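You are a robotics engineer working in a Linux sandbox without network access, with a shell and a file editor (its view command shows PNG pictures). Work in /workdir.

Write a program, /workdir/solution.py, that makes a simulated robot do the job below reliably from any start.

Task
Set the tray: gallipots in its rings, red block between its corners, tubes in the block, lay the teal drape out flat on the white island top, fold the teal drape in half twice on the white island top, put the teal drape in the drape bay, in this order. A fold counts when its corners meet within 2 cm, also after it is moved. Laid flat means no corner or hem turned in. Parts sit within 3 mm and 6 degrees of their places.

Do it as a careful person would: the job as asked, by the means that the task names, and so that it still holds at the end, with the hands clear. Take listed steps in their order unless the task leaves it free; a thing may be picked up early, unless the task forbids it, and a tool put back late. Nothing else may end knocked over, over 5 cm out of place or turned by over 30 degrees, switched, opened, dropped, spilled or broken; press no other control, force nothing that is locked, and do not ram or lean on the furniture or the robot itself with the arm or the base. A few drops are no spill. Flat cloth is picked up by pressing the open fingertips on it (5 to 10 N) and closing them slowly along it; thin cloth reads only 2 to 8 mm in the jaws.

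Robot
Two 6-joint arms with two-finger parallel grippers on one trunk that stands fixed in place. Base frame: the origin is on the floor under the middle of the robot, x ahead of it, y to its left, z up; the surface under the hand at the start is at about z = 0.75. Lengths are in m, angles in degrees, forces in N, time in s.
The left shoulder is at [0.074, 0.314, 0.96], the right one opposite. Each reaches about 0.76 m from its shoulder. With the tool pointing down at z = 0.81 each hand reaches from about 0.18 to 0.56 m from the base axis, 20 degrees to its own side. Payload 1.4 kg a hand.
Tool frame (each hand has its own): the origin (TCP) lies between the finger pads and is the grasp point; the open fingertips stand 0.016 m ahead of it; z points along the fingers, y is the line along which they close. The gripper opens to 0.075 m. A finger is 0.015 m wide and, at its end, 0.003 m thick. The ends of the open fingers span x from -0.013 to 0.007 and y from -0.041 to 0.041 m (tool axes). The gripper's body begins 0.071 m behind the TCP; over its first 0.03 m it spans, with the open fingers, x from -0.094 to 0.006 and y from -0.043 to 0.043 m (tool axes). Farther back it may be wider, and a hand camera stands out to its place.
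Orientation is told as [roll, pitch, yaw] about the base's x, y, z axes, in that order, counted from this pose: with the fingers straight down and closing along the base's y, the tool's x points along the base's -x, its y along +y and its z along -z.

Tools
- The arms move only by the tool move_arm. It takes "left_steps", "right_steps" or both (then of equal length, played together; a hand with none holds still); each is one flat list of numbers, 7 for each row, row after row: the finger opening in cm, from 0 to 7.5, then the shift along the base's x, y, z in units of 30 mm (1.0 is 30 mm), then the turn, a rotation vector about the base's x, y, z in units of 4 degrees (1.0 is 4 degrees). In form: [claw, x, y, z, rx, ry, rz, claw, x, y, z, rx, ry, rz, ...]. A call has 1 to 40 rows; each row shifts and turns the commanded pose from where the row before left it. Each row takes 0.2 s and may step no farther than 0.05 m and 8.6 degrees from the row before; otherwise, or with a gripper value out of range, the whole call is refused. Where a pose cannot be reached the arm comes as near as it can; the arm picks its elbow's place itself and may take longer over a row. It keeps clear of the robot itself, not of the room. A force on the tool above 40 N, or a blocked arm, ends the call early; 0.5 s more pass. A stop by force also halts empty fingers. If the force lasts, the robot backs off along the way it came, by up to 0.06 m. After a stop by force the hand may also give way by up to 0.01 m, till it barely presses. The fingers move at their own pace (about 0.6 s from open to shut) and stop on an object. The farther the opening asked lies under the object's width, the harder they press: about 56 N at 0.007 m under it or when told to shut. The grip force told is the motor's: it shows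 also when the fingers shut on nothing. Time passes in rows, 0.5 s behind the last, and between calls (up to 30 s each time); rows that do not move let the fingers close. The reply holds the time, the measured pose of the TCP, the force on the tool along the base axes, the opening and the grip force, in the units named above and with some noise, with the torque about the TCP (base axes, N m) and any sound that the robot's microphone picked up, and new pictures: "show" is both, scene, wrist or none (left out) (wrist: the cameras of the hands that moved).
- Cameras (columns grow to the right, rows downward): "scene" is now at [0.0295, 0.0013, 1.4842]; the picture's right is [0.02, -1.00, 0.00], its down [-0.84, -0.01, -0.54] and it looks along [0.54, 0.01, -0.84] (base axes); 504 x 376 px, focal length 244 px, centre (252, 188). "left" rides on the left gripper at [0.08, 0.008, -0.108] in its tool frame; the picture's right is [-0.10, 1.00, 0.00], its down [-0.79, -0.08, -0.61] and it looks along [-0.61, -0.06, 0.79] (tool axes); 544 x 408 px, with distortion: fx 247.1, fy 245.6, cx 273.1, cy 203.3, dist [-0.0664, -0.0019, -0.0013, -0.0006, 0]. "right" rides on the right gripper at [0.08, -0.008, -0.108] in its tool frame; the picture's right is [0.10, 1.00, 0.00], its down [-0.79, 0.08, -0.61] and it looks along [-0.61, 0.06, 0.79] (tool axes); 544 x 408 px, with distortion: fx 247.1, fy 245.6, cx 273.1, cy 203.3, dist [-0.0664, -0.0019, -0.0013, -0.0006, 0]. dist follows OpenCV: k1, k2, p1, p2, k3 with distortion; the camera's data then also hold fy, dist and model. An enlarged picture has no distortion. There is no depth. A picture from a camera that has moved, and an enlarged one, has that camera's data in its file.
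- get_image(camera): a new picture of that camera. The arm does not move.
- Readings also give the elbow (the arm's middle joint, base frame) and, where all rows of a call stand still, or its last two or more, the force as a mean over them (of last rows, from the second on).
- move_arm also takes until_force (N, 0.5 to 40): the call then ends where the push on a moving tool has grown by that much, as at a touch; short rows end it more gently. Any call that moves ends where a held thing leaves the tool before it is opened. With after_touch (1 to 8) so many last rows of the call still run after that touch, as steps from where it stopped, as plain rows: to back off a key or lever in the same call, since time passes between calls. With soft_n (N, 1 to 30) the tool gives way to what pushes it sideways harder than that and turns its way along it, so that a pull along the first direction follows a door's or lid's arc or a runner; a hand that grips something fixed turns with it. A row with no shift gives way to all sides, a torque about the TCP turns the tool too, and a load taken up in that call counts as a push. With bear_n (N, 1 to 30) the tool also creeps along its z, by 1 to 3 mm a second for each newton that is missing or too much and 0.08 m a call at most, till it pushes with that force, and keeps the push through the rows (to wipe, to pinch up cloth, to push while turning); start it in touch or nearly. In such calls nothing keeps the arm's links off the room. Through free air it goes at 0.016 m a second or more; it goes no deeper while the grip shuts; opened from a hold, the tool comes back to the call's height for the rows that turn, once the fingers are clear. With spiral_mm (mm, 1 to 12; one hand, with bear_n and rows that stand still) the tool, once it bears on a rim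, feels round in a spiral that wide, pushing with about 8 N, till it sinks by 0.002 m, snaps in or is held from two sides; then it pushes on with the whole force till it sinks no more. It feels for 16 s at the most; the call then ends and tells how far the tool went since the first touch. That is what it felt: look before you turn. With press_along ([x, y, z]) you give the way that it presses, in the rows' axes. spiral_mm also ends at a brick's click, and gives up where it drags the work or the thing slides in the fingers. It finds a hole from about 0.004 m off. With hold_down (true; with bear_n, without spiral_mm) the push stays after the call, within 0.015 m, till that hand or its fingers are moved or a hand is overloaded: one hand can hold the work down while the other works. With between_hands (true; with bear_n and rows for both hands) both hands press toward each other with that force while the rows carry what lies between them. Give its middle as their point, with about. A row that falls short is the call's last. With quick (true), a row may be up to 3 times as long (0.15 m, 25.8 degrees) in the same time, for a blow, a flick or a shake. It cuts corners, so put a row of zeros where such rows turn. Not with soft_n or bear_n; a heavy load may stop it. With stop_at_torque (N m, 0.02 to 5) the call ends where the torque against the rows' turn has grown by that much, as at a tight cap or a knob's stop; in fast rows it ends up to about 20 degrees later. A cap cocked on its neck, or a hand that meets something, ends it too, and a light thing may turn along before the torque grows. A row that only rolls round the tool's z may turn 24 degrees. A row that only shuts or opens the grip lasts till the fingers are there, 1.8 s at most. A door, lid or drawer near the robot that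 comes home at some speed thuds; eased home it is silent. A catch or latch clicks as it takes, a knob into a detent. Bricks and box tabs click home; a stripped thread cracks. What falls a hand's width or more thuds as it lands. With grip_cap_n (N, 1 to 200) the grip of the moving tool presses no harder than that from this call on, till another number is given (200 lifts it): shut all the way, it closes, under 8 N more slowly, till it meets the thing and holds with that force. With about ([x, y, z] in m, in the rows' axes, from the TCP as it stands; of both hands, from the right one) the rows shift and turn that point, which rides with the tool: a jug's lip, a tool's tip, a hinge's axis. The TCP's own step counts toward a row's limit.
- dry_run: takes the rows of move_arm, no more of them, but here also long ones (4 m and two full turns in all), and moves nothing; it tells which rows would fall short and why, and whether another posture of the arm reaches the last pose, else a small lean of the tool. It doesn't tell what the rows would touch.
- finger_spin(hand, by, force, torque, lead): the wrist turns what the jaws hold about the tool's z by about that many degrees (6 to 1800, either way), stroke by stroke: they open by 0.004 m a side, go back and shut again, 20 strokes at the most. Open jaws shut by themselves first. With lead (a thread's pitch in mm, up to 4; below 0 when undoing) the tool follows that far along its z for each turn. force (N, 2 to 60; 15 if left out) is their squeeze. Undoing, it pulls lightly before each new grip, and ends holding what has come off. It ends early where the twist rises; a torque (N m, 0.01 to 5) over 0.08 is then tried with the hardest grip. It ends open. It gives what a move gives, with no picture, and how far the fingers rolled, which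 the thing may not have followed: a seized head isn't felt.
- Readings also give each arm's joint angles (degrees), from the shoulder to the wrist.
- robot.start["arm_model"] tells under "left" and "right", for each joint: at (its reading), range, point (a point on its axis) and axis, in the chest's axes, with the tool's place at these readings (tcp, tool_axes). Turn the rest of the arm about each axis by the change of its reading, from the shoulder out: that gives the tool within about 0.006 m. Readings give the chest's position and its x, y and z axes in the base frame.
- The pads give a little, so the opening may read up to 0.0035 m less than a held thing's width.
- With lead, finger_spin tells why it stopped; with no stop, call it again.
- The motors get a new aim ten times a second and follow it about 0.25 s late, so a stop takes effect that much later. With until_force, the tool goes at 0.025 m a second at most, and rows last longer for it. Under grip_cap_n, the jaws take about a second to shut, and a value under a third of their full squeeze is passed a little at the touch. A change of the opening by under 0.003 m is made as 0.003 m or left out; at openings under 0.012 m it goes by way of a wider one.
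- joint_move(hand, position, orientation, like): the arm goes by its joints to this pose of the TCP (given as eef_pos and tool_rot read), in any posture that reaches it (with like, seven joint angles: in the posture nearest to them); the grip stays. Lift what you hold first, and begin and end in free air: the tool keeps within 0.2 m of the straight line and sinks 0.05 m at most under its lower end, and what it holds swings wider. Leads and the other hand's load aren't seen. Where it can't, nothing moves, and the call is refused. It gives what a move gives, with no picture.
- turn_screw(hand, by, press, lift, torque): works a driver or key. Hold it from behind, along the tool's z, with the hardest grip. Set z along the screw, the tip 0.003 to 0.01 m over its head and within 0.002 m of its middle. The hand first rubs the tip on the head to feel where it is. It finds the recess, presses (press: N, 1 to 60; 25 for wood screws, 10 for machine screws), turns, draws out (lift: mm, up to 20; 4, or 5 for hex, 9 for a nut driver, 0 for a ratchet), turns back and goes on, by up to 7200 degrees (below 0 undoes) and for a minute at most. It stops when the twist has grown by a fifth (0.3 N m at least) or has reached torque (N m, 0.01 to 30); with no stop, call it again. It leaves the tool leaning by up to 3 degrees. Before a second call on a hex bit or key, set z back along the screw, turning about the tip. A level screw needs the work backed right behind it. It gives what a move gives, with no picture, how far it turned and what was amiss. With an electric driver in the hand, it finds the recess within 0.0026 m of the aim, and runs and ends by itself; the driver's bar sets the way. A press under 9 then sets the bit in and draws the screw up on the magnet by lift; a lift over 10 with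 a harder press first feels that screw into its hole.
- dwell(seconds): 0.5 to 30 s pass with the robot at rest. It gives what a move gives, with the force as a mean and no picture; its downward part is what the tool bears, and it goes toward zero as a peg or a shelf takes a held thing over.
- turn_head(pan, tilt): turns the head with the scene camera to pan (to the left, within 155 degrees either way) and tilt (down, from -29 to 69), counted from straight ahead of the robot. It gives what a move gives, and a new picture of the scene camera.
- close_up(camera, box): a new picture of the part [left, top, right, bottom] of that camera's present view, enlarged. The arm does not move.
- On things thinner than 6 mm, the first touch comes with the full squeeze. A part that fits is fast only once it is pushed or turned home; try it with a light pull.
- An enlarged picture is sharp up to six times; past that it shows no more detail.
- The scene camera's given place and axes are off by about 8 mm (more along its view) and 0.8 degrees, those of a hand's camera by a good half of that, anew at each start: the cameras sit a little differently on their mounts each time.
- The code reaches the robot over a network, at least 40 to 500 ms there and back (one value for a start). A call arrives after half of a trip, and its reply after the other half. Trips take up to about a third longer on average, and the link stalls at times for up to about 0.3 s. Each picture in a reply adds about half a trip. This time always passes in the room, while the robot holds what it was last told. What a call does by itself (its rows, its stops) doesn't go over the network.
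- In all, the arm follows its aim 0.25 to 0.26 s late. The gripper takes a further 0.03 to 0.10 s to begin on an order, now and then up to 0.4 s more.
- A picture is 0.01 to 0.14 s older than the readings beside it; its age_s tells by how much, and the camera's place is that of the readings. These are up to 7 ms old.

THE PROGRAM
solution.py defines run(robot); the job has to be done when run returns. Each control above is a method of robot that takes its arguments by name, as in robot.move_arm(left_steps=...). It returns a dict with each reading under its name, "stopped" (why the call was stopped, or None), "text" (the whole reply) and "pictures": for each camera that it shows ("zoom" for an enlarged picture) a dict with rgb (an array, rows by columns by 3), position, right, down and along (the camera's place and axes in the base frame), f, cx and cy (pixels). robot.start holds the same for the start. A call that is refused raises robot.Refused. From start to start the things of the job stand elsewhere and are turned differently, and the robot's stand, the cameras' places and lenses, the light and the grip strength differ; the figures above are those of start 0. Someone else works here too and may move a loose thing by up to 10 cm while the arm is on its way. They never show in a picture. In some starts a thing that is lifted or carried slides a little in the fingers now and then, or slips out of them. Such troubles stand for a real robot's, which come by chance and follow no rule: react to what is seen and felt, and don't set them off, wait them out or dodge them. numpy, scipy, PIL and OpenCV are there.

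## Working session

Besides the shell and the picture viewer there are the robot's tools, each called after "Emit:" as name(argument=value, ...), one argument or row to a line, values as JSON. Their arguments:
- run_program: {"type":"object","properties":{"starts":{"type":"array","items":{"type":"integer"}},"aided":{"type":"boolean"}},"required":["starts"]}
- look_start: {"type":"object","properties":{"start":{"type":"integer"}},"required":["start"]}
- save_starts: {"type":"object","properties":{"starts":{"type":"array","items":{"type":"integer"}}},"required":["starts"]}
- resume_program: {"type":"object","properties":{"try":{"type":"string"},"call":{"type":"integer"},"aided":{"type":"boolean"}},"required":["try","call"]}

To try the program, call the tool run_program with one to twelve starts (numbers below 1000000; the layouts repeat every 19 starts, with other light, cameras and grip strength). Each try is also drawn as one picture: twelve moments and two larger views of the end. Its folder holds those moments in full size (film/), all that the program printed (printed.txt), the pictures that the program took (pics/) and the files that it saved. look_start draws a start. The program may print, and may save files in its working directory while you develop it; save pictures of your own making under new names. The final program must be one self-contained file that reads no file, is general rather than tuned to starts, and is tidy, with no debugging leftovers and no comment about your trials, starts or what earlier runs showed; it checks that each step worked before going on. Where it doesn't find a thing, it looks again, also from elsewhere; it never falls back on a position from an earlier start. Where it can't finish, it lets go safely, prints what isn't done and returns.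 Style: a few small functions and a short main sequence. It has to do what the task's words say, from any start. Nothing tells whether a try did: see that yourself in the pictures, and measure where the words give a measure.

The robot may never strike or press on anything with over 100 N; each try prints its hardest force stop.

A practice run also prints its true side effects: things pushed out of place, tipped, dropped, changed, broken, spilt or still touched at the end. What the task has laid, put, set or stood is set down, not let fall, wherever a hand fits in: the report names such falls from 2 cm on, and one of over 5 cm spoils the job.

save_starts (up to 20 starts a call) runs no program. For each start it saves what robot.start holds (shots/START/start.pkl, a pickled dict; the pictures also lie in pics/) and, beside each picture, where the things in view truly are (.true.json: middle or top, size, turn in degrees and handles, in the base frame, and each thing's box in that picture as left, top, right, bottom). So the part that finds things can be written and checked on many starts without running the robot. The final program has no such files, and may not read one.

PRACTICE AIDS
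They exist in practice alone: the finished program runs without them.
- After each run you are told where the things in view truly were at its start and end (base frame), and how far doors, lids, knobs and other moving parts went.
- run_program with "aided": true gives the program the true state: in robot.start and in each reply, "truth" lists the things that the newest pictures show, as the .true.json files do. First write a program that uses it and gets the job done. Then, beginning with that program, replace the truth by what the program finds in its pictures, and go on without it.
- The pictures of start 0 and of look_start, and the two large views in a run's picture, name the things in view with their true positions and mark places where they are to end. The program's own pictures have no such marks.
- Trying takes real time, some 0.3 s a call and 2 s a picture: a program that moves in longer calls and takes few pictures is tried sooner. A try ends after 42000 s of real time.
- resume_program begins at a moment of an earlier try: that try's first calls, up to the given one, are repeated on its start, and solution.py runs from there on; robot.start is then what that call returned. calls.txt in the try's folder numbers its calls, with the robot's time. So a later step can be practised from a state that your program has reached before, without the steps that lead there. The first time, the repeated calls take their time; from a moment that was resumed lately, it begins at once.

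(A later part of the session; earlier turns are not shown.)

Emit:
run_program(
  starts=[244,249,250,251,237,239],
  aided=true,
)

```text
start 244: the program ran to its end; ended at 484 s after 313 calls; force stops 0; side effects: none; picture: runs/172_start244/film.png
truly, at the start (base frame, m): steel gallipot middle [0.262, 0.363, 0.765], turned -61.0 degrees; steel gallipot middle [0.371, 0.385, 0.765], turned -90.0 degrees; red tube block middle [0.444, 0.384, 0.764], turned -98.0 degrees; flushing tube middle [0.533, 0.353, 0.794], turned -83.0 degrees; flushing tube middle [0.577, 0.358, 0.794], turned -83.0 degrees; teal drape middle [0.407, -0.274, 0.756], its own corners [[0.333, -0.114, 0.751], [0.246, -0.456, 0.751], [0.464, -0.411, 0.751], [0.549, -0.084, 0.751]], 48% lying open; white island top top [0.475, -0.165, 0.75], turned -90.0 degrees; drape bay top [0.486, 0.18, 0.754], turned -90.0 degrees; transfer tray middle [0.428, 0.18, 0.76], turned -90.0 degrees; island labels drawer middle [0.36, 0.115, 0.617], slid to 0.0 (shut 0.0, open 0.361)
truly, at the end (base frame, m): steel gallipot middle [0.299, 0.198, 0.77], turned -75.0 degrees; steel gallipot middle [0.3, 0.268, 0.77], turned -104.0 degrees; red tube block middle [0.299, 0.106, 0.768], turned -90.0 degrees; flushing tube middle [0.299, 0.09, 0.799], turned -151.0 degrees; flushing tube middle [0.331, 0.144, 0.794], turned -133.0 degrees; teal drape middle [0.407, -0.274, 0.756], its own corners [[0.333, -0.114, 0.751], [0.246, -0.456, 0.751], [0.464, -0.411, 0.751], [0.549, -0.084, 0.751]], 48% lying open; white island top top [0.475, -0.165, 0.75], turned -90.0 degrees; drape bay top [0.486, 0.18, 0.754], turned -90.0 degrees; island denuding drawer middle [0.36, -0.495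, 0.617], slid to 0.0 (shut 0.0, open 0.361); yellow carry incubator lid middle [0.329, -0.905, 0.913], turned to -0.0 degrees (shut 0.0, open 95.0); yellow carry incubator middle [0.34, -0.905, 0.838], turned 90.0 degrees
truly, parts that move: island labels drawer slides from 0 (shut) to 361 (open) mm: 0 at the start, 0 to 0 on the way, 0 at the end; island denuding drawer slides from 0 (shut) to 361 (open) mm: 0 at the start, 0 to 0 on the way, 0 at the end; yellow carry incubator lid turns from 0 (shut) to 95 (open) degrees: -0 at the start, -0 to -0 on the way, -0 at the end; island tissue drawer slides from 0 (shut) to 361 (open) mm: 0 at the start, 0 to 0 on the way, 0 at the end; yellow carry incubator power switch turns from -11 (shut) to 11 (open) degrees: -11 at the start, -11 to -11 on the way, -11 at the end; island fourth cable flap turns from 0 (shut) to 95 (open) degrees: -0 at the start, -0 to -0 on the way, -0 at the end
Stopped because a tube would not sit in its place. Not done: set the tray.

start 249: the program ran to its end; ended at 547 s after 462 calls; force stops 0; side effects: none; picture: runs/172_start249/film.png
truly, at the start (base frame, m): steel gallipot middle [0.286, 0.352, 0.765], turned -104.0 degrees; steel gallipot middle [0.37, 0.327, 0.765], turned -84.0 degrees; red tube block middle [0.484, 0.326, 0.764], turned -111.0 degrees; flushing tube middle [0.573, 0.314, 0.794], turned -62.0 degrees; flushing tube middle [0.612, 0.335, 0.794], turned -62.0 degrees; teal drape middle [0.353, -0.274, 0.756], its own corners [[0.236, -0.142, 0.751], [0.249, -0.494, 0.751], [0.446, -0.39, 0.751], [0.435, -0.053, 0.751]], 48% lying open; white island top top [0.475, -0.215, 0.75], turned -90.0 degrees; drape bay top [0.486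, 0.13, 0.754], turned -90.0 degrees; transfer tray middle [0.428, 0.13, 0.76], turned -90.0 degrees; island labels drawer middle [0.36, 0.065, 0.617], slid to 0.0 (shut 0.0, open 0.361)
truly, at the end (base frame, m): steel gallipot middle [0.298, 0.218, 0.769], turned -117.0 degrees; steel gallipot middle [0.298, 0.148, 0.769], turned -90.0 degrees; red tube block middle [0.297, 0.055, 0.77], turned -88.0 degrees; flushing tube middle [0.329, 0.039, 0.772], turned 116.0 degrees; flushing tube middle [0.333, 0.055, 0.782], turned 51.0 degrees; teal drape middle [0.353, -0.274, 0.756], its own corners [[0.236, -0.142, 0.751], [0.249, -0.494, 0.751], [0.446, -0.39, 0.751], [0.435, -0.053, 0.751]], 48% lying open; white island top top [0.475, -0.215, 0.75], turned -90.0 degrees; drape bay top [0.485, 0.13, 0.754], turned -90.0 degrees; island denuding drawer middle [0.36, -0.545, 0.617], slid to 0.0 (shut 0.0, open 0.361)
truly, parts that move: island labels drawer slides from 0 (shut) to 361 (open) mm: 0 at the start, 0 to 0 on the way, 0 at the end; island denuding drawer slides from 0 (shut) to 361 (open) mm: 0 at the start, 0 to 0 on the way, 0 at the end; yellow carry incubator lid turns from 0 (shut) to 95 (open) degrees: -0 at the start, -0 to -0 on the way, -0 at the end; island tissue drawer slides from 0 (shut) to 361 (open) mm: 0 at the start, 0 to 0 on the way, 0 at the end; island fourth cable flap turns from 0 (shut) to 95 (open) degrees: -0 at the start, -0 to -0 on the way, -0 at the end
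Stopped because the tube does not go into its place. Not done: set the tray.

start 250: the program ran to its end; ended at 552 s after 379 calls; force stops 0; side effects: none; picture: runs/172_start250/film.png
truly, at the start (base frame, m): steel gallipot middle [0.314, 0.423, 0.765], turned 122.0 degrees; steel gallipot middle [0.399, 0.449, 0.765], turned -63.0 degrees; red tube block middle [0.531, 0.421, 0.764], turned -99.0 degrees; flushing tube middle [0.629, 0.447, 0.794], turned -86.0 degrees; flushing tube middle [0.673, 0.45, 0.794], turned -86.0 degrees; teal drape middle [0.429, -0.178, 0.756], its own corners [[0.363, -0.015, 0.751], [0.259, -0.352, 0.751], [0.479, -0.318, 0.751], [0.58, 0.004, 0.751]], 47% lying open; white island top top [0.525, -0.115, 0.75], turned -90.0 degrees; drape bay top [0.536, 0.23, 0.754], turned -90.0 degrees; transfer tray middle [0.478, 0.23, 0.76], turned -90.0 degrees; island labels drawer middle [0.41, 0.165, 0.617], slid to 0.0 (shut 0.0, open 0.361)
truly, at the end (base frame, m): steel gallipot middle [0.349, 0.247, 0.769], turned 94.0 degrees; steel gallipot middle [0.35, 0.318, 0.769], turned -89.0 degrees; red tube block middle [0.349, 0.155, 0.768], turned -91.0 degrees; flushing tube middle [0.349, 0.171, 0.799], turned -43.0 degrees; flushing tube middle [0.35, 0.139, 0.799], turned -148.0 degrees; teal drape middle [0.429, -0.178, 0.756], its own corners [[0.363, -0.015, 0.751], [0.259, -0.352, 0.751], [0.479, -0.318, 0.751], [0.58, 0.004, 0.751]], 47% lying open; white island top top [0.525, -0.115, 0.75], turned -90.0 degrees; drape bay top [0.536, 0.23, 0.754], turned -90.0 degrees; yellow carry incubator lid middle [0.379, -0.855, 0.913], turned to -0.0 degrees (shut 0.0, open 95.0); yellow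 carry incubator middle [0.39, -0.855, 0.838], turned 90.0 degrees; island denuding drawer middle [0.41, -0.445, 0.617], slid to 0.0 (shut 0.0, open 0.361); transfer tray middle [0.478, 0.23, 0.76], turned -90.0 degrees; yellow carry incubator latch middle [0.497, -0.855, 0.933], turned to 0.0 degrees (shut 0.0, open 90.0)
truly, parts that move: island labels drawer slides from 0 (shut) to 361 (open) mm: 0 at the start, 0 to 0 on the way, 0 at the end; yellow carry incubator lid turns from 0 (shut) to 95 (open) degrees: -0 at the start, -0 to -0 on the way, -0 at the end; island denuding drawer slides from 0 (shut) to 361 (open) mm: 0 at the start, 0 to 0 on the way, 0 at the end; island tissue drawer slides from 0 (shut) to 361 (open) mm: 0 at the start, 0 to 0 on the way, 0 at the end; yellow carry incubator latch turns from 0 (shut) to 90 (open) degrees: 0 at the start, 0 to 0 on the way, 0 at the end; island fourth cable flap turns from 0 (shut) to 95 (open) degrees: -0 at the start, -0 to -0 on the way, -0 at the end

start 251: the program ran to its end; ended at 424 s after 265 calls; force stops 0; side effects: none; picture: runs/172_start251/film.png
truly, at the start (base frame, m): steel gallipot middle [0.306, 0.308, 0.765], turned -158.0 degrees; steel gallipot middle [0.438, 0.328, 0.765], turned -105.0 degrees; red tube block middle [0.497, 0.331, 0.764], turned -91.0 degrees; flushing tube middle [0.553, 0.345, 0.794], turned -90.0 degrees; flushing tube middle [0.597, 0.345, 0.794], turned -90.0 degrees; teal drape middle [0.443, -0.259, 0.756], its own corners [[0.305, -0.148, 0.751], [0.378, -0.493, 0.751], [0.554, -0.357, 0.751], [0.486, -0.026, 0.751]], 47% lying open; white island top top [0.525, -0.215, 0.75], turned -90.0 degrees; drape bay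 top [0.536, 0.13, 0.754], turned -90.0 degrees; transfer tray middle [0.478, 0.13, 0.76], turned -90.0 degrees; island labels drawer middle [0.41, 0.065, 0.617], slid to 0.0 (shut 0.0, open 0.361); white tube stand middle [0.575, 0.345, 0.763], turned -90.0 degrees
truly, at the end (base frame, m): steel gallipot middle [0.35, 0.148, 0.769], turned -161.0 degrees; steel gallipot middle [0.349, 0.218, 0.769], turned -108.0 degrees; red tube block middle [0.35, 0.056, 0.768], turned -89.0 degrees; flushing tube middle [0.417, 0.034, 0.773], turned -116.0 degrees; flushing tube middle [0.35, 0.04, 0.799], turned -145.0 degrees; teal drape middle [0.443, -0.259, 0.756], its own corners [[0.305, -0.148, 0.751], [0.378, -0.493, 0.751], [0.554, -0.357, 0.751], [0.486, -0.026, 0.751]], 47% lying open; white island top top [0.525, -0.215, 0.75], turned -90.0 degrees; drape bay top [0.536, 0.13, 0.754], turned -90.0 degrees; island denuding drawer middle [0.41, -0.545, 0.617], slid to 0.0 (shut 0.0, open 0.361)
truly, parts that move: island labels drawer slides from 0 (shut) to 361 (open) mm: 0 at the start, 0 to 0 on the way, 0 at the end; island denuding drawer slides from 0 (shut) to 361 (open) mm: 0 at the start, 0 to 0 on the way, 0 at the end; island tissue drawer slides from 0 (shut) to 361 (open) mm: 0 at the start, 0 to 0 on the way, 0 at the end
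Stopped because a tube would not sit in its place. Not done: set the tray.

start 237: the program ran to its end; ended at 266 s after 192 calls; force stops 0; side effects: none; picture: runs/172_start237/film.png
truly, at the start (base frame, m): steel gallipot middle [0.295, 0.306, 0.765], turned -78.0 degrees; steel gallipot middle [0.361, 0.283, 0.765], turned -91.0 degrees; red tube block middle [0.435, 0.279, 0.764], turned -99.0 degrees; flushing tube middle [0.529, 0.255, 0.794], turned -75.0 degrees; flushing tube middle [0.571, 0.266, 0.794], turned -75.0 degrees; teal drape middle [0.462, -0.344, 0.756], its own corners [[0.314, -0.248, 0.751], [0.423, -0.584, 0.751], [0.583, -0.43, 0.751], [0.482, -0.108, 0.751]], 48% lying open; white island top top [0.475, -0.265, 0.75], turned -90.0 degrees; drape bay top [0.486, 0.08, 0.754], turned -90.0 degrees; transfer tray middle [0.428, 0.08, 0.76], turned -90.0 degrees; island labels drawer middle [0.36, 0.015, 0.617], slid to 0.0 (shut 0.0, open 0.361); white tube stand middle [0.55, 0.261, 0.763], turned -75.0 degrees
truly, at the end (base frame, m): steel gallipot middle [0.3, 0.168, 0.77], turned -79.0 degrees; steel gallipot middle [0.3, 0.099, 0.769], turned -88.0 degrees; red tube block middle [0.3, 0.005, 0.768], turned -91.0 degrees; flushing tube middle [0.449, 0.167, 0.794], turned -94.0 degrees; flushing tube middle [0.571, 0.266, 0.794], turned -75.0 degrees; teal drape middle [0.462, -0.344, 0.756], its own corners [[0.314, -0.248, 0.751], [0.423, -0.584, 0.751], [0.583, -0.43, 0.751], [0.482, -0.108, 0.751]], 48% lying open; white island top top [0.475, -0.265, 0.75], turned -90.0 degrees; drape bay top [0.486, 0.08, 0.754], turned -90.0 degrees; island denuding drawer middle [0.36, -0.595,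 0.617], slid to 0.0 (shut 0.0, open 0.361)
truly, parts that move: island labels drawer slides from 0 (shut) to 361 (open) mm: 0 at the start, 0 to 0 on the way, 0 at the end; island denuding drawer slides from 0 (shut) to 361 (open) mm: 0 at the start, 0 to 0 on the way, 0 at the end
Stopped because a tube would not sit in its place. Not done: set the tray.

start 239: the program ran to its end; ended at 320 s after 232 calls; force stops 0; side effects: none; picture: runs/172_start239/film.png
truly, at the start (base frame, m): steel gallipot middle [0.26, 0.421, 0.765], turned 161.0 degrees; steel gallipot middle [0.35, 0.411, 0.765], turned -94.0 degrees; red tube block middle [0.465, 0.419, 0.764], turned 109.0 degrees; flushing tube middle [0.581, 0.422, 0.794], turned -111.0 degrees; flushing tube middle [0.623, 0.407, 0.794], turned -111.0 degrees; teal drape middle [0.469, -0.171, 0.756], its own corners [[0.376, -0.021, 0.751], [0.332, -0.371, 0.751], [0.543, -0.3, 0.751], [0.587, 0.035, 0.751]], 47% lying open; white island top top [0.475, -0.115, 0.75], turned -90.0 degrees; drape bay top [0.486, 0.23, 0.754], turned -90.0 degrees; transfer tray middle [0.428, 0.23, 0.76], turned -90.0 degrees; island labels drawer middle [0.36, 0.165, 0.617], slid to 0.0 (shut 0.0, open 0.361)
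truly, at the end (base frame, m): steel gallipot middle [0.3, 0.318, 0.769], turned 135.0 degrees; steel gallipot middle [0.299, 0.248, 0.769], turned -114.0 degrees; red tube block middle [0.301, 0.154, 0.768], turned 90.0 degrees; flushing tube middle [0.301, 0.138, 0.799], turned 177.0 degrees; flushing tube middle [0.331, 0.191, 0.763], turned 6.0 degrees; teal drape middle [0.469, -0.171, 0.756], its own corners [[0.376, -0.021, 0.751], [0.332, -0.371, 0.751], [0.543, -0.3, 0.751], [0.587, 0.035, 0.751]], 47% lying open; white island top top [0.475, -0.115, 0.75], turned -90.0 degrees; drape bay top [0.486, 0.23, 0.754], turned -90.0 degrees; yellow carry incubator lid middle [0.329, -0.855, 0.913], turned to -0.0 degrees (shut 0.0, open 95.0); island denuding drawer middle [0.36, -0.445, 0.617], slid to 0.0 (shut 0.0, open 0.361); yellow carry incubator middle [0.34, -0.855, 0.838], turned 90.0 degrees; yellow carry incubator latch middle [0.447, -0.855, 0.933], turned to 0.0 degrees (shut 0.0, open 90.0); transfer tray middle [0.428, 0.23, 0.76], turned -90.0 degrees
truly, parts that move: island labels drawer slides from 0 (shut) to 361 (open) mm: 0 at the start, 0 to 0 on the way, 0 at the end; island denuding drawer slides from 0 (shut) to 361 (open) mm: 0 at the start, 0 to 0 on the way, 0 at the end; yellow carry incubator lid turns from 0 (shut) to 95 (open) degrees: -0 at the start, -0 to -0 on the way, -0 at the end; yellow carry incubator latch turns from 0 (shut) to 90 (open) degrees: 0 at the start, 0 to 0 on the way, 0 at the end; island tissue drawer slides from 0 (shut) to 361 (open) mm: 0 at the start, 0 to 0 on the way, 0 at the end; island fourth cable flap turns from 0 (shut) to 95 (open) degrees: -0 at the start, -0 to -0 on the way, -0 at the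 end
Stopped because no free tube was found. Not done: set the tray.
```

```bash
cd /workdir && cat dev/p3_parts.py
```

```text
# ---------------------------------------------------------------- seeing the parts

def darkness(view):
    return -np.log(np.max(colours(view), axis=0) + 30) / 2


def redness(view):
    red, green, _ = colours(view)
    return (red - green) / (red + green + 20)


def pinkness(view):
    tint = redness(view)
    red = grown(tint > 0.33, max(2, round(0.0012 * view.lens[0, 0] / 0.17)))
    return 3.5 * cv2.GaussianBlur(np.maximum(tint, 0) * ~red, (0, 0), 0.8)


class Part:
    """A kind of part. Its frame is in the middle of its foot; `shape` spans what stands out in `tint`."""

    def __init__(self, name, size, shape, tint, grip_at, sunk, foot=TOP):
        self.name, self.size, self.shape, self.tint = name, np.array(size), np.vstack(shape), tint
        self.grip_at, self.sunk, self.foot = grip_at, sunk, foot

    def balls(self, pose):
        """Balls that cover the part."""
        spare = np.maximum(self.size - self.size[0], 0.008) / 2
        middles = [[0, y, self.size[2] / 2 + z] for y in spare[1] * np.linspace(-1, 1, 3)
                   for z in spare[2] * np.linspace(-1, 1, 4)]
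        return np.c_[placed(pose, middles), np.full(len(middles), self.size[0] / 2)]


GALLIPOT = Part("gallipot", [0.042, 0.042, 0.03], circle(0.0199, 0.03), darkness, 0.027, MARK_HEIGHT)
BLOCK = Part("red block", [0.032, 0.06, 0.028],
             [[x, y, z] for x in (-0.0159, 0.0159) for y in (-0.0298, 0.0298) for z in (0, 0.028)],
             redness, 0.026, MARK_HEIGHT)
TUBE = Part("tube", [0.018, 0.018, 0.08], [circle(0.0068, 0.019), circle(0.0068, 0.0385)], pinkness, 0.075, 0.023, FLOOR)
BARE_TUBE = Part("tube", TUBE.size, [circle(0.0068, 0.004), circle(0.0068, 0.0385)], pinkness, 0.075, 0, FLOOR)
HOLE = Part("hole", [0.018, 0.018, 0], circle(0.009, 0), darkness, 0, 0)
HOLES = np.array([[0, -0.016, 0.005], [0, 0.016, 0.005]])


def hull_sides(pixels):
    """The corners of the convex hull of some pixels, with each side's run and outward normal."""
    corners = pixels[cv2.convexHull(pixels.astype(np.float32), returnPoints=False)[:, 0]]
    runs = np.roll(corners, -1, axis=0) - corners
    return corners, runs, unit(runs[:, ::-1] * [1, -1] + 1e-9)


def edges_round(view, tint, pixels, reach, skip, thin):
    """The clearest edges or thin lines, so many pixels in or out from a hull, that lie against something light.

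    Sides between two corners that are marked in `skip` are left out.
    """
    corners, runs, normals = hull_sides(pixels)
    skip = np.isin(corners[:, 0], pixels[skip, 0])
    ends = np.r_[0, np.cumsum(np.linalg.norm(runs, axis=1) * ~(skip & np.roll(skip, -1)))]
    places = np.interp(np.linspace(0, ends[-1], 120, endpoint=False), ends, np.arange(len(ends)))
    side, steps = places.astype(int), np.arange(-reach - 2, reach + 2.1, 0.5)
    lines = (corners[side] + runs[side] * (places % 1)[:, None])[:, None] + normals[side][:, None] * steps[:, None]
    profile = sample(tint, lines)
    if thin:
        profile = cv2.blur(profile, (1, 3)) - 0.9 * cv2.blur(profile, (17, 3))
    fall = profile[:, :-6] - profile[:, 6:]
    best, top = fall.argmax(1), fall.max(1)
    weight = np.maximum(fall - 0.6 * top[:, None], 0) * (np.abs(np.arange(fall.shape[1]) - best[:, None]) < 5)
    edges = np.einsum("ij,ijk->ik", weight, lines[:, 3:-3]) / (weight.sum(1, keepdims=True) + 1e-9)
    beyond = sample(view.rgb[..., 0], (edges + 2 * normals[side])[None])[0]
    return edges[(top > 0.07) & (best % (fall.shape[1] - 1) > 0) & (beyond > 50) & view.shows(edges)]


def fit_part(views, part, pose, doubts, footless=False):
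    """The part's pose near a guess that is doubtful by so much along and about its axes; or None."""
    shape, doubts, change = part.shape, np.array(doubts), np.zeros(6)
    skip = footless & (shape[:, 2] < shape[:, 2].max())
    tints = {view: part.tint(view) for view in views}
    pixel = {view: np.linalg.norm(placed(pose, shape.mean(0)) - view.origin) / view.lens[0, 0] for view in views}

    def moved(change):
        return pose @ frame(UP * part.grip_at + change[:3], turn(change[3:])) @ frame(-UP * part.grip_at)

    def misses(view, change):
        corners, _, normals = hull_sides(view.project(placed(moved(change), shape)))
        return (edges[view] @ normals.T - (corners * normals).sum(1)).max(1) * pixel[view]

    def costs(change):
        return np.concatenate([scale * np.arctan(misses(view, change) / scale) / (pixel[view] + 0.0005)
                               for view in views] + [change / doubts])
    for reach in (0.008, 0.004, 0.002, 0.0012):
        edges = {view: edges_round(view, tints[view], view.project(placed(moved(change), shape)),
                                   reach / pixel[view], skip, part is GALLIPOT) for view in views}
        if min(map(len, edges.values())) < 30:
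            return None
        scale = max(reach / 3, *pixel.values())
        change = least_squares(costs, change, x_scale=doubts, max_nfev=15).x
    spare = [np.sum(np.abs(misses(view, change)) < max(0.0004, pixel[view])) - 40 - 15000 * pixel[view] for view in views]
    log(quality(spare))
    return moved(change) if min(spare) > 0 else None


def rim_votes(view, grid):
    """How well a gallipot's rim, with something dark inside, shows round each point of a millimetre grid."""
    blur = max(0.5, 0.0004 * view.lens[0, 0] / np.linalg.norm(view.origin - grid[0, 0]))
    red, _, blue = (view.sample(colour, grid) for colour in colours(view, blur))
    shade, votes, dark = np.log(red + 20), [], []
    slope = cv2.Sobel(shade, -1, 0, 1) + 1j * cv2.Sobel(shade, -1, 1, 0)
    edges = slope ** 2 / (np.abs(slope) ** 2 + 0.25) * ~grown(np.abs(blue - red) > 0.3 * (blue + red + 20), 2)
    for way in circle(1, 0, 32)[:, :2]:
        inner, rim, outer = (-np.round(way * radius).astype(int) for radius in (16, 20, 25))
        votes.append(cv2.GaussianBlur(np.roll((edges / complex(*way) ** 2).real, rim, (0, 1)), (0, 0), 1.2))
        dark.append(np.clip((np.roll(shade, outer, (0, 1)) - np.roll(shade, inner, (0, 1))) / 0.3, -1, 1))
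    return (np.mean(votes, 0) - np.std(votes, 0) / 2 + np.mean(dark, 0) / 15) * view.shows(view.project(grid))


def rim_guesses(view, low, high, depths=(0,)):
    """Where gallipots stand between two corners of a level patch, or so much nearer; the clearest first."""
    grid = grid_of(*map(np.arange, low[:2], high[:2], [0.001] * 2), FLOOR + GALLIPOT.size[2])
    sight, found, poses = unit(view.origin - grid.mean((0, 1))), [], []
    for depth in depths:
        votes = rim_votes(view, grid + sight * depth)
        peaks = (votes >= cv2.dilate(votes, np.ones((31, 31)))) & (votes > 0.13)
        found += zip(-votes[peaks], (grid[peaks] + sight * depth - UP * GALLIPOT.size[2]).tolist())
    for _, point in sorted(found):
        poses += [frame(point)] * all(apart(pose[:3, 3], point) > 0.035 for pose in poses)
    return poses


def patch_guesses(view, part):
    """Where patches of the part's tint and of about its size show."""
    for blob in blobs(part.tint(view) > 0.25, 12):
        points = view.on_level(pixels_of(blob), part.foot + part.shape[:, 2].mean())
        middle, sides, angle = cv2.minAreaRect(flat_points(points))
        if 0.5 < min(sides) / np.ptp(part.shape[:, 0]) < 2.5:
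            yaw = wrapped(angle + 90 * (sides[0] > sides[1]), 180) if part is BLOCK else 0
            yield frame(level(middle, part.foot), turn(UP * np.radians(yaw)))


def find_parts(view, part, low, high, height_doubt=0.0003, known=()):
    """The poses of all parts of a kind that stand between two corners of a level patch."""
    if part is GALLIPOT:
        guesses, tilt = rim_guesses(view, low - 0.03, high + 0.03, (-0.01, 0, 0.01)), 0.04
    else:
        guesses, tilt = patch_guesses(view, part), 1e-3
    doubts = [0.01, 0.01, height_doubt, tilt, tilt, 0.3 if part is BLOCK else 1e-3]
    poses = (fit_part([view], part, guess, doubts) for guess in (*known, *guesses)
             if np.all((low[:2] < guess[:2, 3]) & (guess[:2, 3] < high[:2])))
    return [pose for pose in poses if pose is not None]


def fallen_tubes(view, point, near, far):
    """Frames on the floor under the liquid of tubes that lie so far from a point, with x along them."""
    for blob in blobs(pinkness(view) > 0.25, 12):
        middle, sides, angle = cv2.minAreaRect(flat_points(view.on_level(pixels_of(blob), FLOOR + 0.008)))
        if 0.009 < min(sides) < 0.026 < max(sides) < 0.06 and near < apart(level(middle, 0), point) < far:
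            yield upright(level(middle, FLOOR), angle + 90 * (sides[0] < sides[1]))


def survey_parts(rig, tray):
    """The poses of the parts that stand on and beside the tray, kind by kind, and those of fallen tubes."""
    low, high = tray[:3, 3] - [0.13, 0.15, 0], tray[:3, 3] + [0.48, 0.3, 0]
    view = rig.zoom([low, high, level([low[0], high[1]], TOP + 0.06), level([high[0], low[1]], TOP)])
    standing = {GALLIPOT: rim_guesses(view, low, high)[:len(RINGS)],
                BLOCK: find_parts(view, BLOCK, low, high), TUBE: find_parts(view, TUBE, low, high)}
    return standing, list(fallen_tubes(view, placed(tray, CORNERS), 0.035, 0.5))


def sight_hole(view, tray, hole):
    """The tray's frame, shifted across the line of sight so that this hole lies where it shows."""
    for part, place, doubt in ((BLOCK, CORNERS, 0.004), (HOLE, hole + UP * TUBE.sunk, 0.0007)):
        seen = fit_part([view], part, tray @ frame(place), [doubt] * 3 + [0.001, 0.001, 0.02], True)
        if seen is not None:
            sight = unit(seen[:3, 3] - view.origin)
            tray = shifted(tray, np.cross(sight, np.cross(seen[:3, 3] - placed(tray, place), sight)))
    return tray


# ---------------------------------------------------------------- setting the parts

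PLACES = [(GALLIPOT, RINGS[1]), (GALLIPOT, RINGS[0]), (BLOCK, CORNERS),
          (TUBE, CORNERS + HOLES[0]), (TUBE, CORNERS + HOLES[1])]
ASIDE = np.array([0.09, 0.2, TOP - FLOOR])    # a place beside the tray that is free once the gallipots are set
CAP_GRIPS = ((0.047, -22), (-0.047, 34))      # where the cap of a lying tube may be, and the hand's lean for it
IN_BAY = np.array([0.125, 0.05, 0])           # a free place on the tray
FINGER = [[-0.002, 0.012], [-0.008, 0], [0.003, 0], [-0.02, -0.02], [-0.006, -0.02], [0.008, -0.02],
          [-0.038, -0.045], [-0.02, -0.045], [0, -0.045], [0.018, -0.045]]


def rim_balls(tray):
    rim = np.vstack([np.linspace(a, b, 24) for a, b in zip(TRAY_RIM, np.roll(TRAY_RIM, 1, axis=0))])
    return np.c_[placed(tray, rim) - UP * 0.006, np.full(len(rim), 0.01)]


def finger_balls(hand, opening):
    points = [[x, side * (opening / 2 + 0.001), z] for x, z in FINGER for side in (-1, 1)]
    return np.c_[placed(hand, points), np.full(len(points), 0.005)]


def backed(hand, distance):
    return shifted(hand, unit(UP - hand[:3, 2]) * distance)


def easiest(arm, options):
    """The first of some lists of poses that the arm takes at ease, else the least awkward one."""
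    best = (np.inf, None)
    for poses in options:
        strain = max(arm.strain(pose) for pose in poses)
        if strain == 0:
            return poses
        best = min(best, (strain, poses), key=lambda found: found[0])
    if best[1] is None:
        raise Failed(f"a place is out of the {arm.side} arm's reach")
    return best[1]


def choose_part(rig, tray, step, misses):
    """Where the part for this step is, and whether it has fallen over; all else on the table becomes an obstacle."""
    part, place = PLACES[step]
    for _ in head_views(rig):
        found, fallen = survey_parts(rig, tray)
        log('NOTE survey', [len(x) for x in found.values()])
        done = [kind.balls(tray @ frame(spot)) for kind, spot in PLACES[:step]]
        loose = [pose for pose in found[part]
                 if all(kind is not part or apart(pose[:3, 3], placed(tray, spot)) > 0.02
                        for kind, spot in PLACES[:step])]
        lies = part is TUBE and len(fallen) > 0 and (misses > 2 or not loose)
        chosen = nearest(fallen if lies else loose, placed(tray, place))
        if chosen is not None:
            others = [kind.balls(pose) for kind in found for pose in found[kind]
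                      if apart(pose[:3, 3], chosen[:3, 3]) > 0.02]
            rig.left.obstacles = np.vstack([rim_balls(tray), *done, *others])
            return chosen, lies
    raise Failed(f"no free {part.name} was found")


def opening_for(part, pose, hand):
    return min(OPEN, part.size[np.abs(hand[:3, 1] @ pose[:3, :2]).argmax()] + 0.02)


def choose_grasp(arm, part, pose):
    """The handiest pose of the hand round a part that leaves the fingers room."""
    point = placed(pose, UP * part.grip_at)
    yaws = arm.bearing(point) + np.array([0, -25, 25, -50, 50, -75, 75])
    if part is BLOCK:
        yaws = wrapped(heading(pose[:3, 0]), 180) + np.array(V('across', [0, -90, 90]))
    tilts = [(yaw, lean) for yaw in yaws for lean in np.arange(0, 51, 2.5 if part is BLOCK else 5)]
    hands = (hand_pose(point, *tilt) for tilt in sorted(tilts, key=lambda tilt: tilt[1] > 40))
    free = (hand for hand in hands
            if ball_gap(finger_balls(hand, opening_for(part, pose, hand)), arm.obstacles) > -0.005 * (part is BLOCK))
    return easiest(arm, ([hand, shifted(hand, UP * 0.04), backed(hand, 0.09)] for hand in free))[0]


def check_held(arm, part):
    if np.abs(arm.width - part.size[:2]).min() > 0.005:
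        raise Slipped(f"the {part.name} is not in the fingers")


def take(rig, arm, part, pose):
    """Closes in on a part, looking at it again and again, and lifts it; returns its pose in the hand."""
    hand = choose_grasp(arm, part, pose)
    arm.opening = opening_for(part, pose, hand)
    rig.travel({arm: backed(hand, 0.09)})
    for back in (0.035, 0, None):
        view = rig.zoom(around(placed(pose, part.shape.mean(0)), 0.05), arm)
        foot, doubt = pose[:3, 3], 0.03 if back else 0.012
        seen = nearest(find_parts(view, part, foot - doubt, foot + doubt, 0.01, [] if back else [pose]), foot)
        log('NOTE see', part.name, view.n, QUALITY, None if seen is None else (seen[:3, 3] * 1000).round(1))
        if seen is None:
            raise Slipped(f"the {part.name} is not where it was seen")
        yaw = wrapped(heading(seen[:3, 0]), 180) if part is BLOCK else heading(hand[:3, 1]) - 90
        pose, twist = upright(seen[:3, 3], yaw), np.radians(wrapped(yaw - heading(hand[:3, 1]), 90))
        hand = frame(placed(seen, UP * part.grip_at), turn(UP * twist) @ hand[:3, :3])
        if back is not None:
            if rig.move({arm: [backed(hand, back)]}, speed=0.06):
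                raise Slipped(f"the hand met something on its way to the {part.name}")
            rig.settle({arm: backed(hand, back)}, 0.002, 2)
    held = np.linalg.inv(arm.pose) @ pose
    held[1, 3] = 0
    rig.grip([arm], 0, grip_cap_n=20)
    log('NOTE width', arm.width, 'lean', np.degrees(np.arccos(-hand[2, 2])).round(), 'J3', np.degrees(arm.angles[2]).round())
    check_held(arm, part)
    rig.move({arm: [shifted(hand, UP * (0.042 if part is TUBE else 0.03))]}, speed=0.05)
    check_held(arm, part)
    return held


def tips_on(lying, along, yaw, lean):
    """The hand's pose with its fingertips on the floor, astride a lying tube and so far along from its liquid."""
    return lying @ hand_pose([along, 0, 0], yaw, lean) @ frame(-UP * FINGER_END)


def shift_to_tube(rig, arm, lying):
    """The motion from where a tube is thought to lie to where this hand sees it."""
    view = rig.zoom(around(lying[:3, 3], 0.06), arm)
    seen = nearest(fallen_tubes(view, lying[:3, 3], 0, 0.03), lying[:3, 3])
    log('NOTE key lying', view.n, None if seen is None else (mm(seen[:2, 3]), mm(gap(lying, seen)[:2]), round(wrapped(heading(seen[:3, 0]) - heading(lying[:3, 0]), 180))))
    if seen is None:
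        raise Slipped("the tube does not lie where it was seen")
    twist = wrapped(heading(seen[:3, 0]) - heading(lying[:3, 0]), 180)
    return upright(seen[:3, 3], twist) @ frame(-lying[:3, 3])


def lower_hand(rig, arm, hand, height):
    """Brings the hand down from this height till it bears lightly."""
    rig.travel({arm: shifted(hand, UP * height)})
    rig.move({arm: [shifted(hand, UP * 0.025)]}, speed=0.1)
    rig.move({arm: [hand]}, 0.04, -2 * UP)


def lay_in_bay(rig, arm, tray, lying):
    """Takes a fallen tube to the free place and lays it there so that either end can be gripped; returns its frame."""
    places = (tray @ upright(IN_BAY, yaw) for yaw in (-90, -80, -100, -70, 70, 60, 80))
    *_, middle = easiest(arm, ([tips_on(place, along, 0, lean) for along, lean in (*CAP_GRIPS, (0, 0))] for place in places))
    place = upright(placed(tray, IN_BAY), heading(-middle[:3, 0]))
    grasps = ([tips_on(shifted(lying, 0, lying[:3, 0] * roll), 0, spin, lean), tips_on(place, 0, 0, lean)]
              for roll in (0, 0.25, -0.25, 0.5, -0.5) for lean in (0, 10, -10, 20, -20, 30) for spin in (0, 180))
    hand, end, _ = easiest(arm, ([*hands, backed(hands[0], 0.1)] for hands in grasps))
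    arm.opening = max((0.04, 0.032, 0.05), key=lambda width: min(0.002, ball_gap(finger_balls(hand, width), arm.obstacles)))
    rig.travel({arm: backed(hand, 0.1)})
    hand = shift_to_tube(rig, arm, lying) @ hand
    lower_hand(rig, arm, hand, 0.09)
    rig.grip([arm], 0, grip_cap_n=8)
    log('NOTE key pinched', arm.width, mm(arm.point - hand[:3, 3])); log(TRUTH and log('PEEKT', rig.look(arm).n) or None)
    rig.move({arm: [shifted(hand, UP * 0.03), backed(hand, 0.1)]}, speed=0.05)
    check_held(arm, TUBE)
    lower_hand(rig, arm, end, 0.1)
    rig.grip([arm], 0.04, 4)
    rig.move({arm: [shifted(end, UP * 0.04)]}, speed=0.08)
    return shift_to_tube(rig, arm, place) @ place


def stand_up(rig, arm, tray, lying):
    """Feels for the capped end of a lying tube, swings it up and stands it on the free place; returns its pose."""
    for along, lean in CAP_GRIPS:
        arm.opening, hand = 0.04, tips_on(lying, along, 0, lean)
        lower_hand(rig, arm, hand, 0.04)
        rig.grip([arm], 0, grip_cap_n=20)
        tube = lying @ frame([-np.sign(along) * 0.021, 0, 0.008], turn([0, np.sign(along) * np.pi / 2, 0]))
        grasp = np.linalg.inv(tube) @ frame(level(arm.point, hand[2, 3]), arm.pose[:3, :3])
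        log('NOTE key cap', along, arm.width, mm(arm.point - hand[:3, 3]))
        rig.move({arm: [shifted(hand, UP * 0.04)]}, speed=0.08)
        if arm.width > 0.01:
            break
    check_held(arm, TUBE)
    hands = (tray @ upright(IN_BAY, yaw) @ grasp for yaw in heading(lying[:3, 0]) + np.array([0, 15, -15, 30, -30, 45, -45]))
    hand, *_ = easiest(arm, ([hand, shifted(hand, UP * 0.035), backed(hand, 0.06)] for hand in hands))
    lower_hand(rig, arm, hand, 0.035)
    log('NOTE key stand', mm(arm.point - hand[:3, 3]), np.degrees(gap(hand, arm.pose)[3:]).round(1)); log(TRUTH and log('PEEKT', rig.look(arm).n, tubes()) or None)
    rig.grip([arm], 0.04, 4)
    rig.move({arm: [backed(hand, 0.06)]}, speed=0.06)
    log(TRUTH and log('PEEKT', rig.look(arm).n, tubes()) or None)
    return tray @ frame(IN_BAY)


def bring(rig, arm, part, held, tray, place):
    """Carries the part over its place, no higher than need be; returns how it is to be turned on the tray."""
    spins = {GALLIPOT: (0, -25, -50, -90), BLOCK: (0, 180), TUBE: (-50, -70, -90)}[part]
    hand = np.linalg.inv(held)
    end, = easiest(arm, ([tray @ upright(place, spin) @ hand] for spin in spins))
    start = arm.pose
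    for height in TOP + np.array([0.03, 0.05, 0.07, 0.1]):
        way = np.linspace(level((start @ held)[:3, 3], height), level(placed(tray, place), height), 40)
        below = apart(way[:, None], arm.obstacles[:, :3]).min(0) < part.size[1] / 2 + arm.obstacles[:, 3] + 0.008
        if np.max(arm.obstacles[below, 2:].sum(1), initial=0) < height - 0.004:
            break
    over = shifted(end, UP * max(height - (end @ held)[2, 3], part.sunk + (0.03 if part is TUBE else 0.02)))
    rig.move({arm: [backed(start, max(0, height - (start @ held)[2, 3])), over]}, speed=0.12)
    check_held(arm, part)
    return heading((np.linalg.inv(tray) @ end @ held)[:3, 0])


def shows_holes(rig, arm, pose):
    """Whether the block, in this pose, has its holes on top."""
    view = rig.zoom(around(placed(pose, UP * 0.02), 0.05), arm)
    inner, outer = (view.sample(darkness(view) + redness(view), placed(pose, HOLES[:, None] + circle(radius, TUBE.sunk)))
                    for radius in (0.006, 0.012))
    log('NOTE key holes', view.n, np.percentile(inner - outer, 85).round(2))
    return np.percentile(inner - outer, 85) > 0.14


def check_block(rig, arm, held, tray):
    """Sets the block aside, to be taken anew, if it is held awkwardly; if it lies on its side, rolls it over there."""
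    by_ends = held[1, 1] > 0.7 and held[2, 2] < -0.85
    toppled = by_ends and not shows_holes(rig, arm, arm.pose @ held)
    if by_ends and not toppled and arm.reaches(tray @ frame(CORNERS) @ np.linalg.inv(held)):
        return
    pose = tray @ upright(ASIDE, bring(rig, arm, BLOCK, held, tray, ASIDE))
    rig.move({arm: [pose @ np.linalg.inv(held)]}, speed=0.04)
    for opening, lean in ((OPEN, -15), (0, 50)) if toppled else ():
        rig.grip([arm], opening)
        rig.move({arm: [hand_pose(placed(pose, UP * 0.028), heading(tray[:3, 0]), lean)]}, speed=0.04)
    raise Slipped("the red block was held too awkwardly for its place")


def watch(rig, part, pose, tray, goal, doubts, footless):
    """The poses of a part, or None, and of the tray, as the left hand sees them; both hands look at a tube."""
    points, views = np.vstack([around(placed(at, UP * 0.02), 0.055) for at in (pose, tray @ goal)]), []
    for arm in rig.arms if part is TUBE else [rig.left]:
        view = rig.zoom(points, arm)
        if part is TUBE:
            seen = sight_hole(view, tray, goal[:3, 3])
        else:
            whole = rig.look(arm)
            marks = sight_marks(whole, tray, 0.01)
            seen = whole.pose @ np.linalg.inv(marks[0]) if marks else tray
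        log('NOTE place', view.n, (gap(tray @ goal, seen @ goal) * 1000).round(1)[:3])
        tray = seen if arm is rig.left else tray
        view.pose = tray @ np.linalg.inv(seen) @ view.pose
        views.append(view)
    seen = fit_part(views, part, pose, doubts, footless)
    if seen is None and part is TUBE:
        seen = fit_part(views[1:], part, pose, doubts, footless)
    log('NOTE part', QUALITY, None if seen is None else (gap(pose, seen) * ([1000] * 3 + [57.3] * 3)).round(1))
    log(check(part, tray, pose if seen is None else seen))
    return seen, tray


def levers_of(arm, point):
    """How a point that rides with the hand moves as base, shoulder and elbow turn."""
    joints, axes, _ = arm.chain(arm.angles + arm.offsets)
    return np.cross(axes, point - joints)[:3].T


def line_up(rig, arm, foot, mouth, play):
    """Sets base and elbow so that the shoulder alone takes a point in the hand to a mouth just below it.

    Slow joints go in jerks, so this is done by trial; returns the number of trials. A blocked hand backs off.
    """
    way = np.sign(arm.way[:3])
    for count in range(80):
        point = placed(arm.pose, foot)
        levers, above = levers_of(arm, point), point[2] - mouth[2]
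        short = np.linalg.solve(levers, mouth - point)
        aside = np.linalg.norm(levers - np.outer(levers[:, 1], levers[2] / levers[2, 1]), axis=0)
        step = np.clip(short * 0.7, -0.006, 0.006) * (np.abs(short) * aside > play)
        step[1] = (np.sign(0.011 - above) + np.sign(0.002 - above)) * 0.0006 / levers[2, 1]
        log('creep', (1000 * (point - mouth)).round(1), (short * aside * 1000).round(1), np.degrees(arm.aim - arm.angles).round(2))
        if not (step.any() or way.any()) or arm.width < 0.005:
            break
        if np.abs(arm.aim - arm.angles)[:3].max() > 0.033:
            rig.move({arm: [shifted(arm.pose, UP * 0.012)]}, speed=0.05, learn=False)
            break
        rig.play({arm: [arm.aim + np.r_[step + (np.sign(step) - way) * FRICTION[:3] / 2, 0, 0, 0]]})
        way, arm.way = np.sign(step), np.zeros(6)
    log('NOTE creep', count, (1000 * (point - mouth)).round(1))
    return count


def sink(rig, arm, foot, ends):
    """Takes a point in the hand through these places with the wrist at rest; returns how far it fell short."""
    point, aim, aims = placed(arm.pose, foot), arm.aim, []
    levers = levers_of(arm, point)
    for run in np.diff([point, *ends], axis=0):
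        count = 1 + int(np.linalg.norm(run) / 0.004)
        step = np.r_[np.linalg.solve(levers, run) / count, 0, 0, 0]
        way = np.sign(step) * (np.abs(step) > 0.002)
        aim, arm.way = aim + (way - arm.way) * FRICTION / 2, way
        aims += [aim + step * (index + 1) for index in range(count)]
        aim = aims[-1]
    rig.play({arm: aims})
    log('NOTE sink', (1000 * (placed(arm.pose, foot) - ends[-1])).round(1))
    return (placed(arm.pose, foot) - ends[-1])[2]


def put(rig, arm, part, held, tray, goal):
    """Lowers the held part into its place, looking at both on the way; begins anew if it catches on the rim."""
    doubts = [0.004, 0.002, 0.004, 0.02, 0.05, 0.02]
    for _ in range(8):
        for looks in range(6):
            seen, tray = watch(rig, part, arm.pose @ held, tray, goal, doubts, part is TUBE)
            held = held if seen is None else np.linalg.inv(arm.pose) @ seen
            mouth, foot = placed(tray @ goal, UP * part.sunk), held[:3, 3]
            arc = levers_of(arm, mouth)[:, 1] / levers_of(arm, mouth)[2, 1]
            if not looks:
                over, lean = upright(mouth, heading((tray @ goal)[:3, 0])), toward(arm.bearing(mouth) - 90) * 0.055
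                rig.move({arm: [shifted(over, arc * 0.013, lean * (part is TUBE)) @ np.linalg.inv(held)]}, speed=0.05)
            trials = line_up(rig, arm, foot, mouth, 0.0004 + 0.0001 * looks if part is TUBE and looks else 0.001)
            check_held(arm, part)
            if looks and (not trials or part is not TUBE):
                break
        point, depth = placed(arm.pose, foot), min(part.sunk, 0.008)
        if sink(rig, arm, foot, [point - arc * (point[2] - mouth[2] + 0.0015), mouth - UP * depth]) < depth / 2:
            sink(rig, arm, foot, [mouth - UP * (part.sunk - 0.001)])
            return tray
        rig.move({arm: [shifted(arm.pose, UP * 0.022)]}, speed=0.05, learn=False)
    raise Failed(f"the {part.name} does not go into its place")


def stands_in_hole(rig, arm, tray, goal):
    """Whether this hand sees a tube's tint straight over the hole."""
    view = rig.zoom(around(placed(tray @ goal, UP * 0.02), 0.055), arm)
    axis = placed(sight_hole(view, tray, goal[:3, 3]) @ goal, [np.outer(np.linspace(0.028, 0.036, 5), UP)])
    log('NOTE sits tube', np.median(view.sample(pinkness(view), axis)))
    return np.median(view.sample(pinkness(view), axis)) > 0.18


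def sits(rig, arm, part, tray, goal):
    """Lets go of the part, and tells whether it stands in its place; one that leans on the rim is nudged in."""
    hand, top = arm.pose, frame(UP * part.size[2])
    for _ in range(4):
        rig.grip([arm], min(0.072, part.size[1] * 1.3))
        rig.move({arm: [shifted(hand, UP * 0.035)]}, speed=0.05, learn=False)
        if part is TUBE:
            return all(stands_in_hole(rig, eye, tray, goal) for eye in rig.arms)
        pose, tray = watch(rig, part, tray @ goal, tray, goal, [0.004, 0.004, 0.0002, 0.1, 0.1, 0.1], True)
        off = np.ones(6) if pose is None else gap(tray @ goal @ top, pose @ top)
        log('NOTE sits', (off * ([1000] * 3 + [57.3] * 3)).round(1))
        if np.linalg.norm(off[:2]) < 0.002 and np.linalg.norm(off[3:]) < 0.085:
            return True
        if np.linalg.norm(off[:2]) > 0.008:
            break
        log('NOTE key nudge')
        rig.move({arm: [hand]}, speed=0.05, learn=False)
        rig.grip([arm], 0)
        rig.move({arm: [shifted(arm.pose, unit(level(off, 0)) * 0.004)]}, speed=0.02, learn=False)
    return False


def withdraw(rig, arm):
    """Opens the fingers and takes the hand up and back to its resting place."""
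    if arm.opening == 0:
        rig.grip([arm], min(OPEN, arm.width + 0.014))
    rise = max(0, TOP + 0.125 - arm.point[2])
    pose = backed(arm.pose, rise)
    if not arm.solve(pose, arm.angles)[1]:
        pose = shifted(arm.pose, unit(UP - toward(arm.bearing(arm.point))) * rise)
    rig.move({arm: [pose]}, speed=0.12)
    rig.travel({arm: rest_pose(arm)})


def set_part(rig, tray, step):
    part, place = PLACES[step]
    arm = rig.left
    for misses in range(8):
        try:
            pose, fallen = choose_part(rig, tray, step, misses)
            if fallen:
                pose = stand_up(rig, arm, tray, lay_in_bay(rig, arm, tray, pose))
            if part is TUBE:
                rig.travel({rig.right: hand_pose(placed(tray, place) + UP * 0.16 - toward(50) * 0.19, 50, 17)})
            held = take(rig, arm, BARE_TUBE if fallen else part, pose)
            if part is BLOCK:
                check_block(rig, arm, held, tray)
            goal = upright(place, bring(rig, arm, part, held, tray, place))
            seated = sits(rig, arm, part, put(rig, arm, part, held, tray, goal), goal)
        except Slipped:
            log('NOTE key SLIPPED', sys.exc_info()[1])
            seated = False
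        for hand in rig.arms if part is TUBE else [arm]:
            withdraw(rig, hand)
        if seated:
            return
    raise Failed(f"a {part.name} would not sit in its place")


def set_tray(rig, tray):
    for step in range(len(PLACES)):
        set_part(rig, tray, step)
        log(stage(rig, tray, f'part{step}'))
    parts = [part.balls(tray @ frame(place)) for part, place in PLACES]
    for arm in rig.arms:
        arm.obstacles = np.vstack([rim_balls(tray), *parts]) + [0, 0, 0, 0.003]
    rig.grip([rig.left], OPEN, grip_cap_n=200)
```

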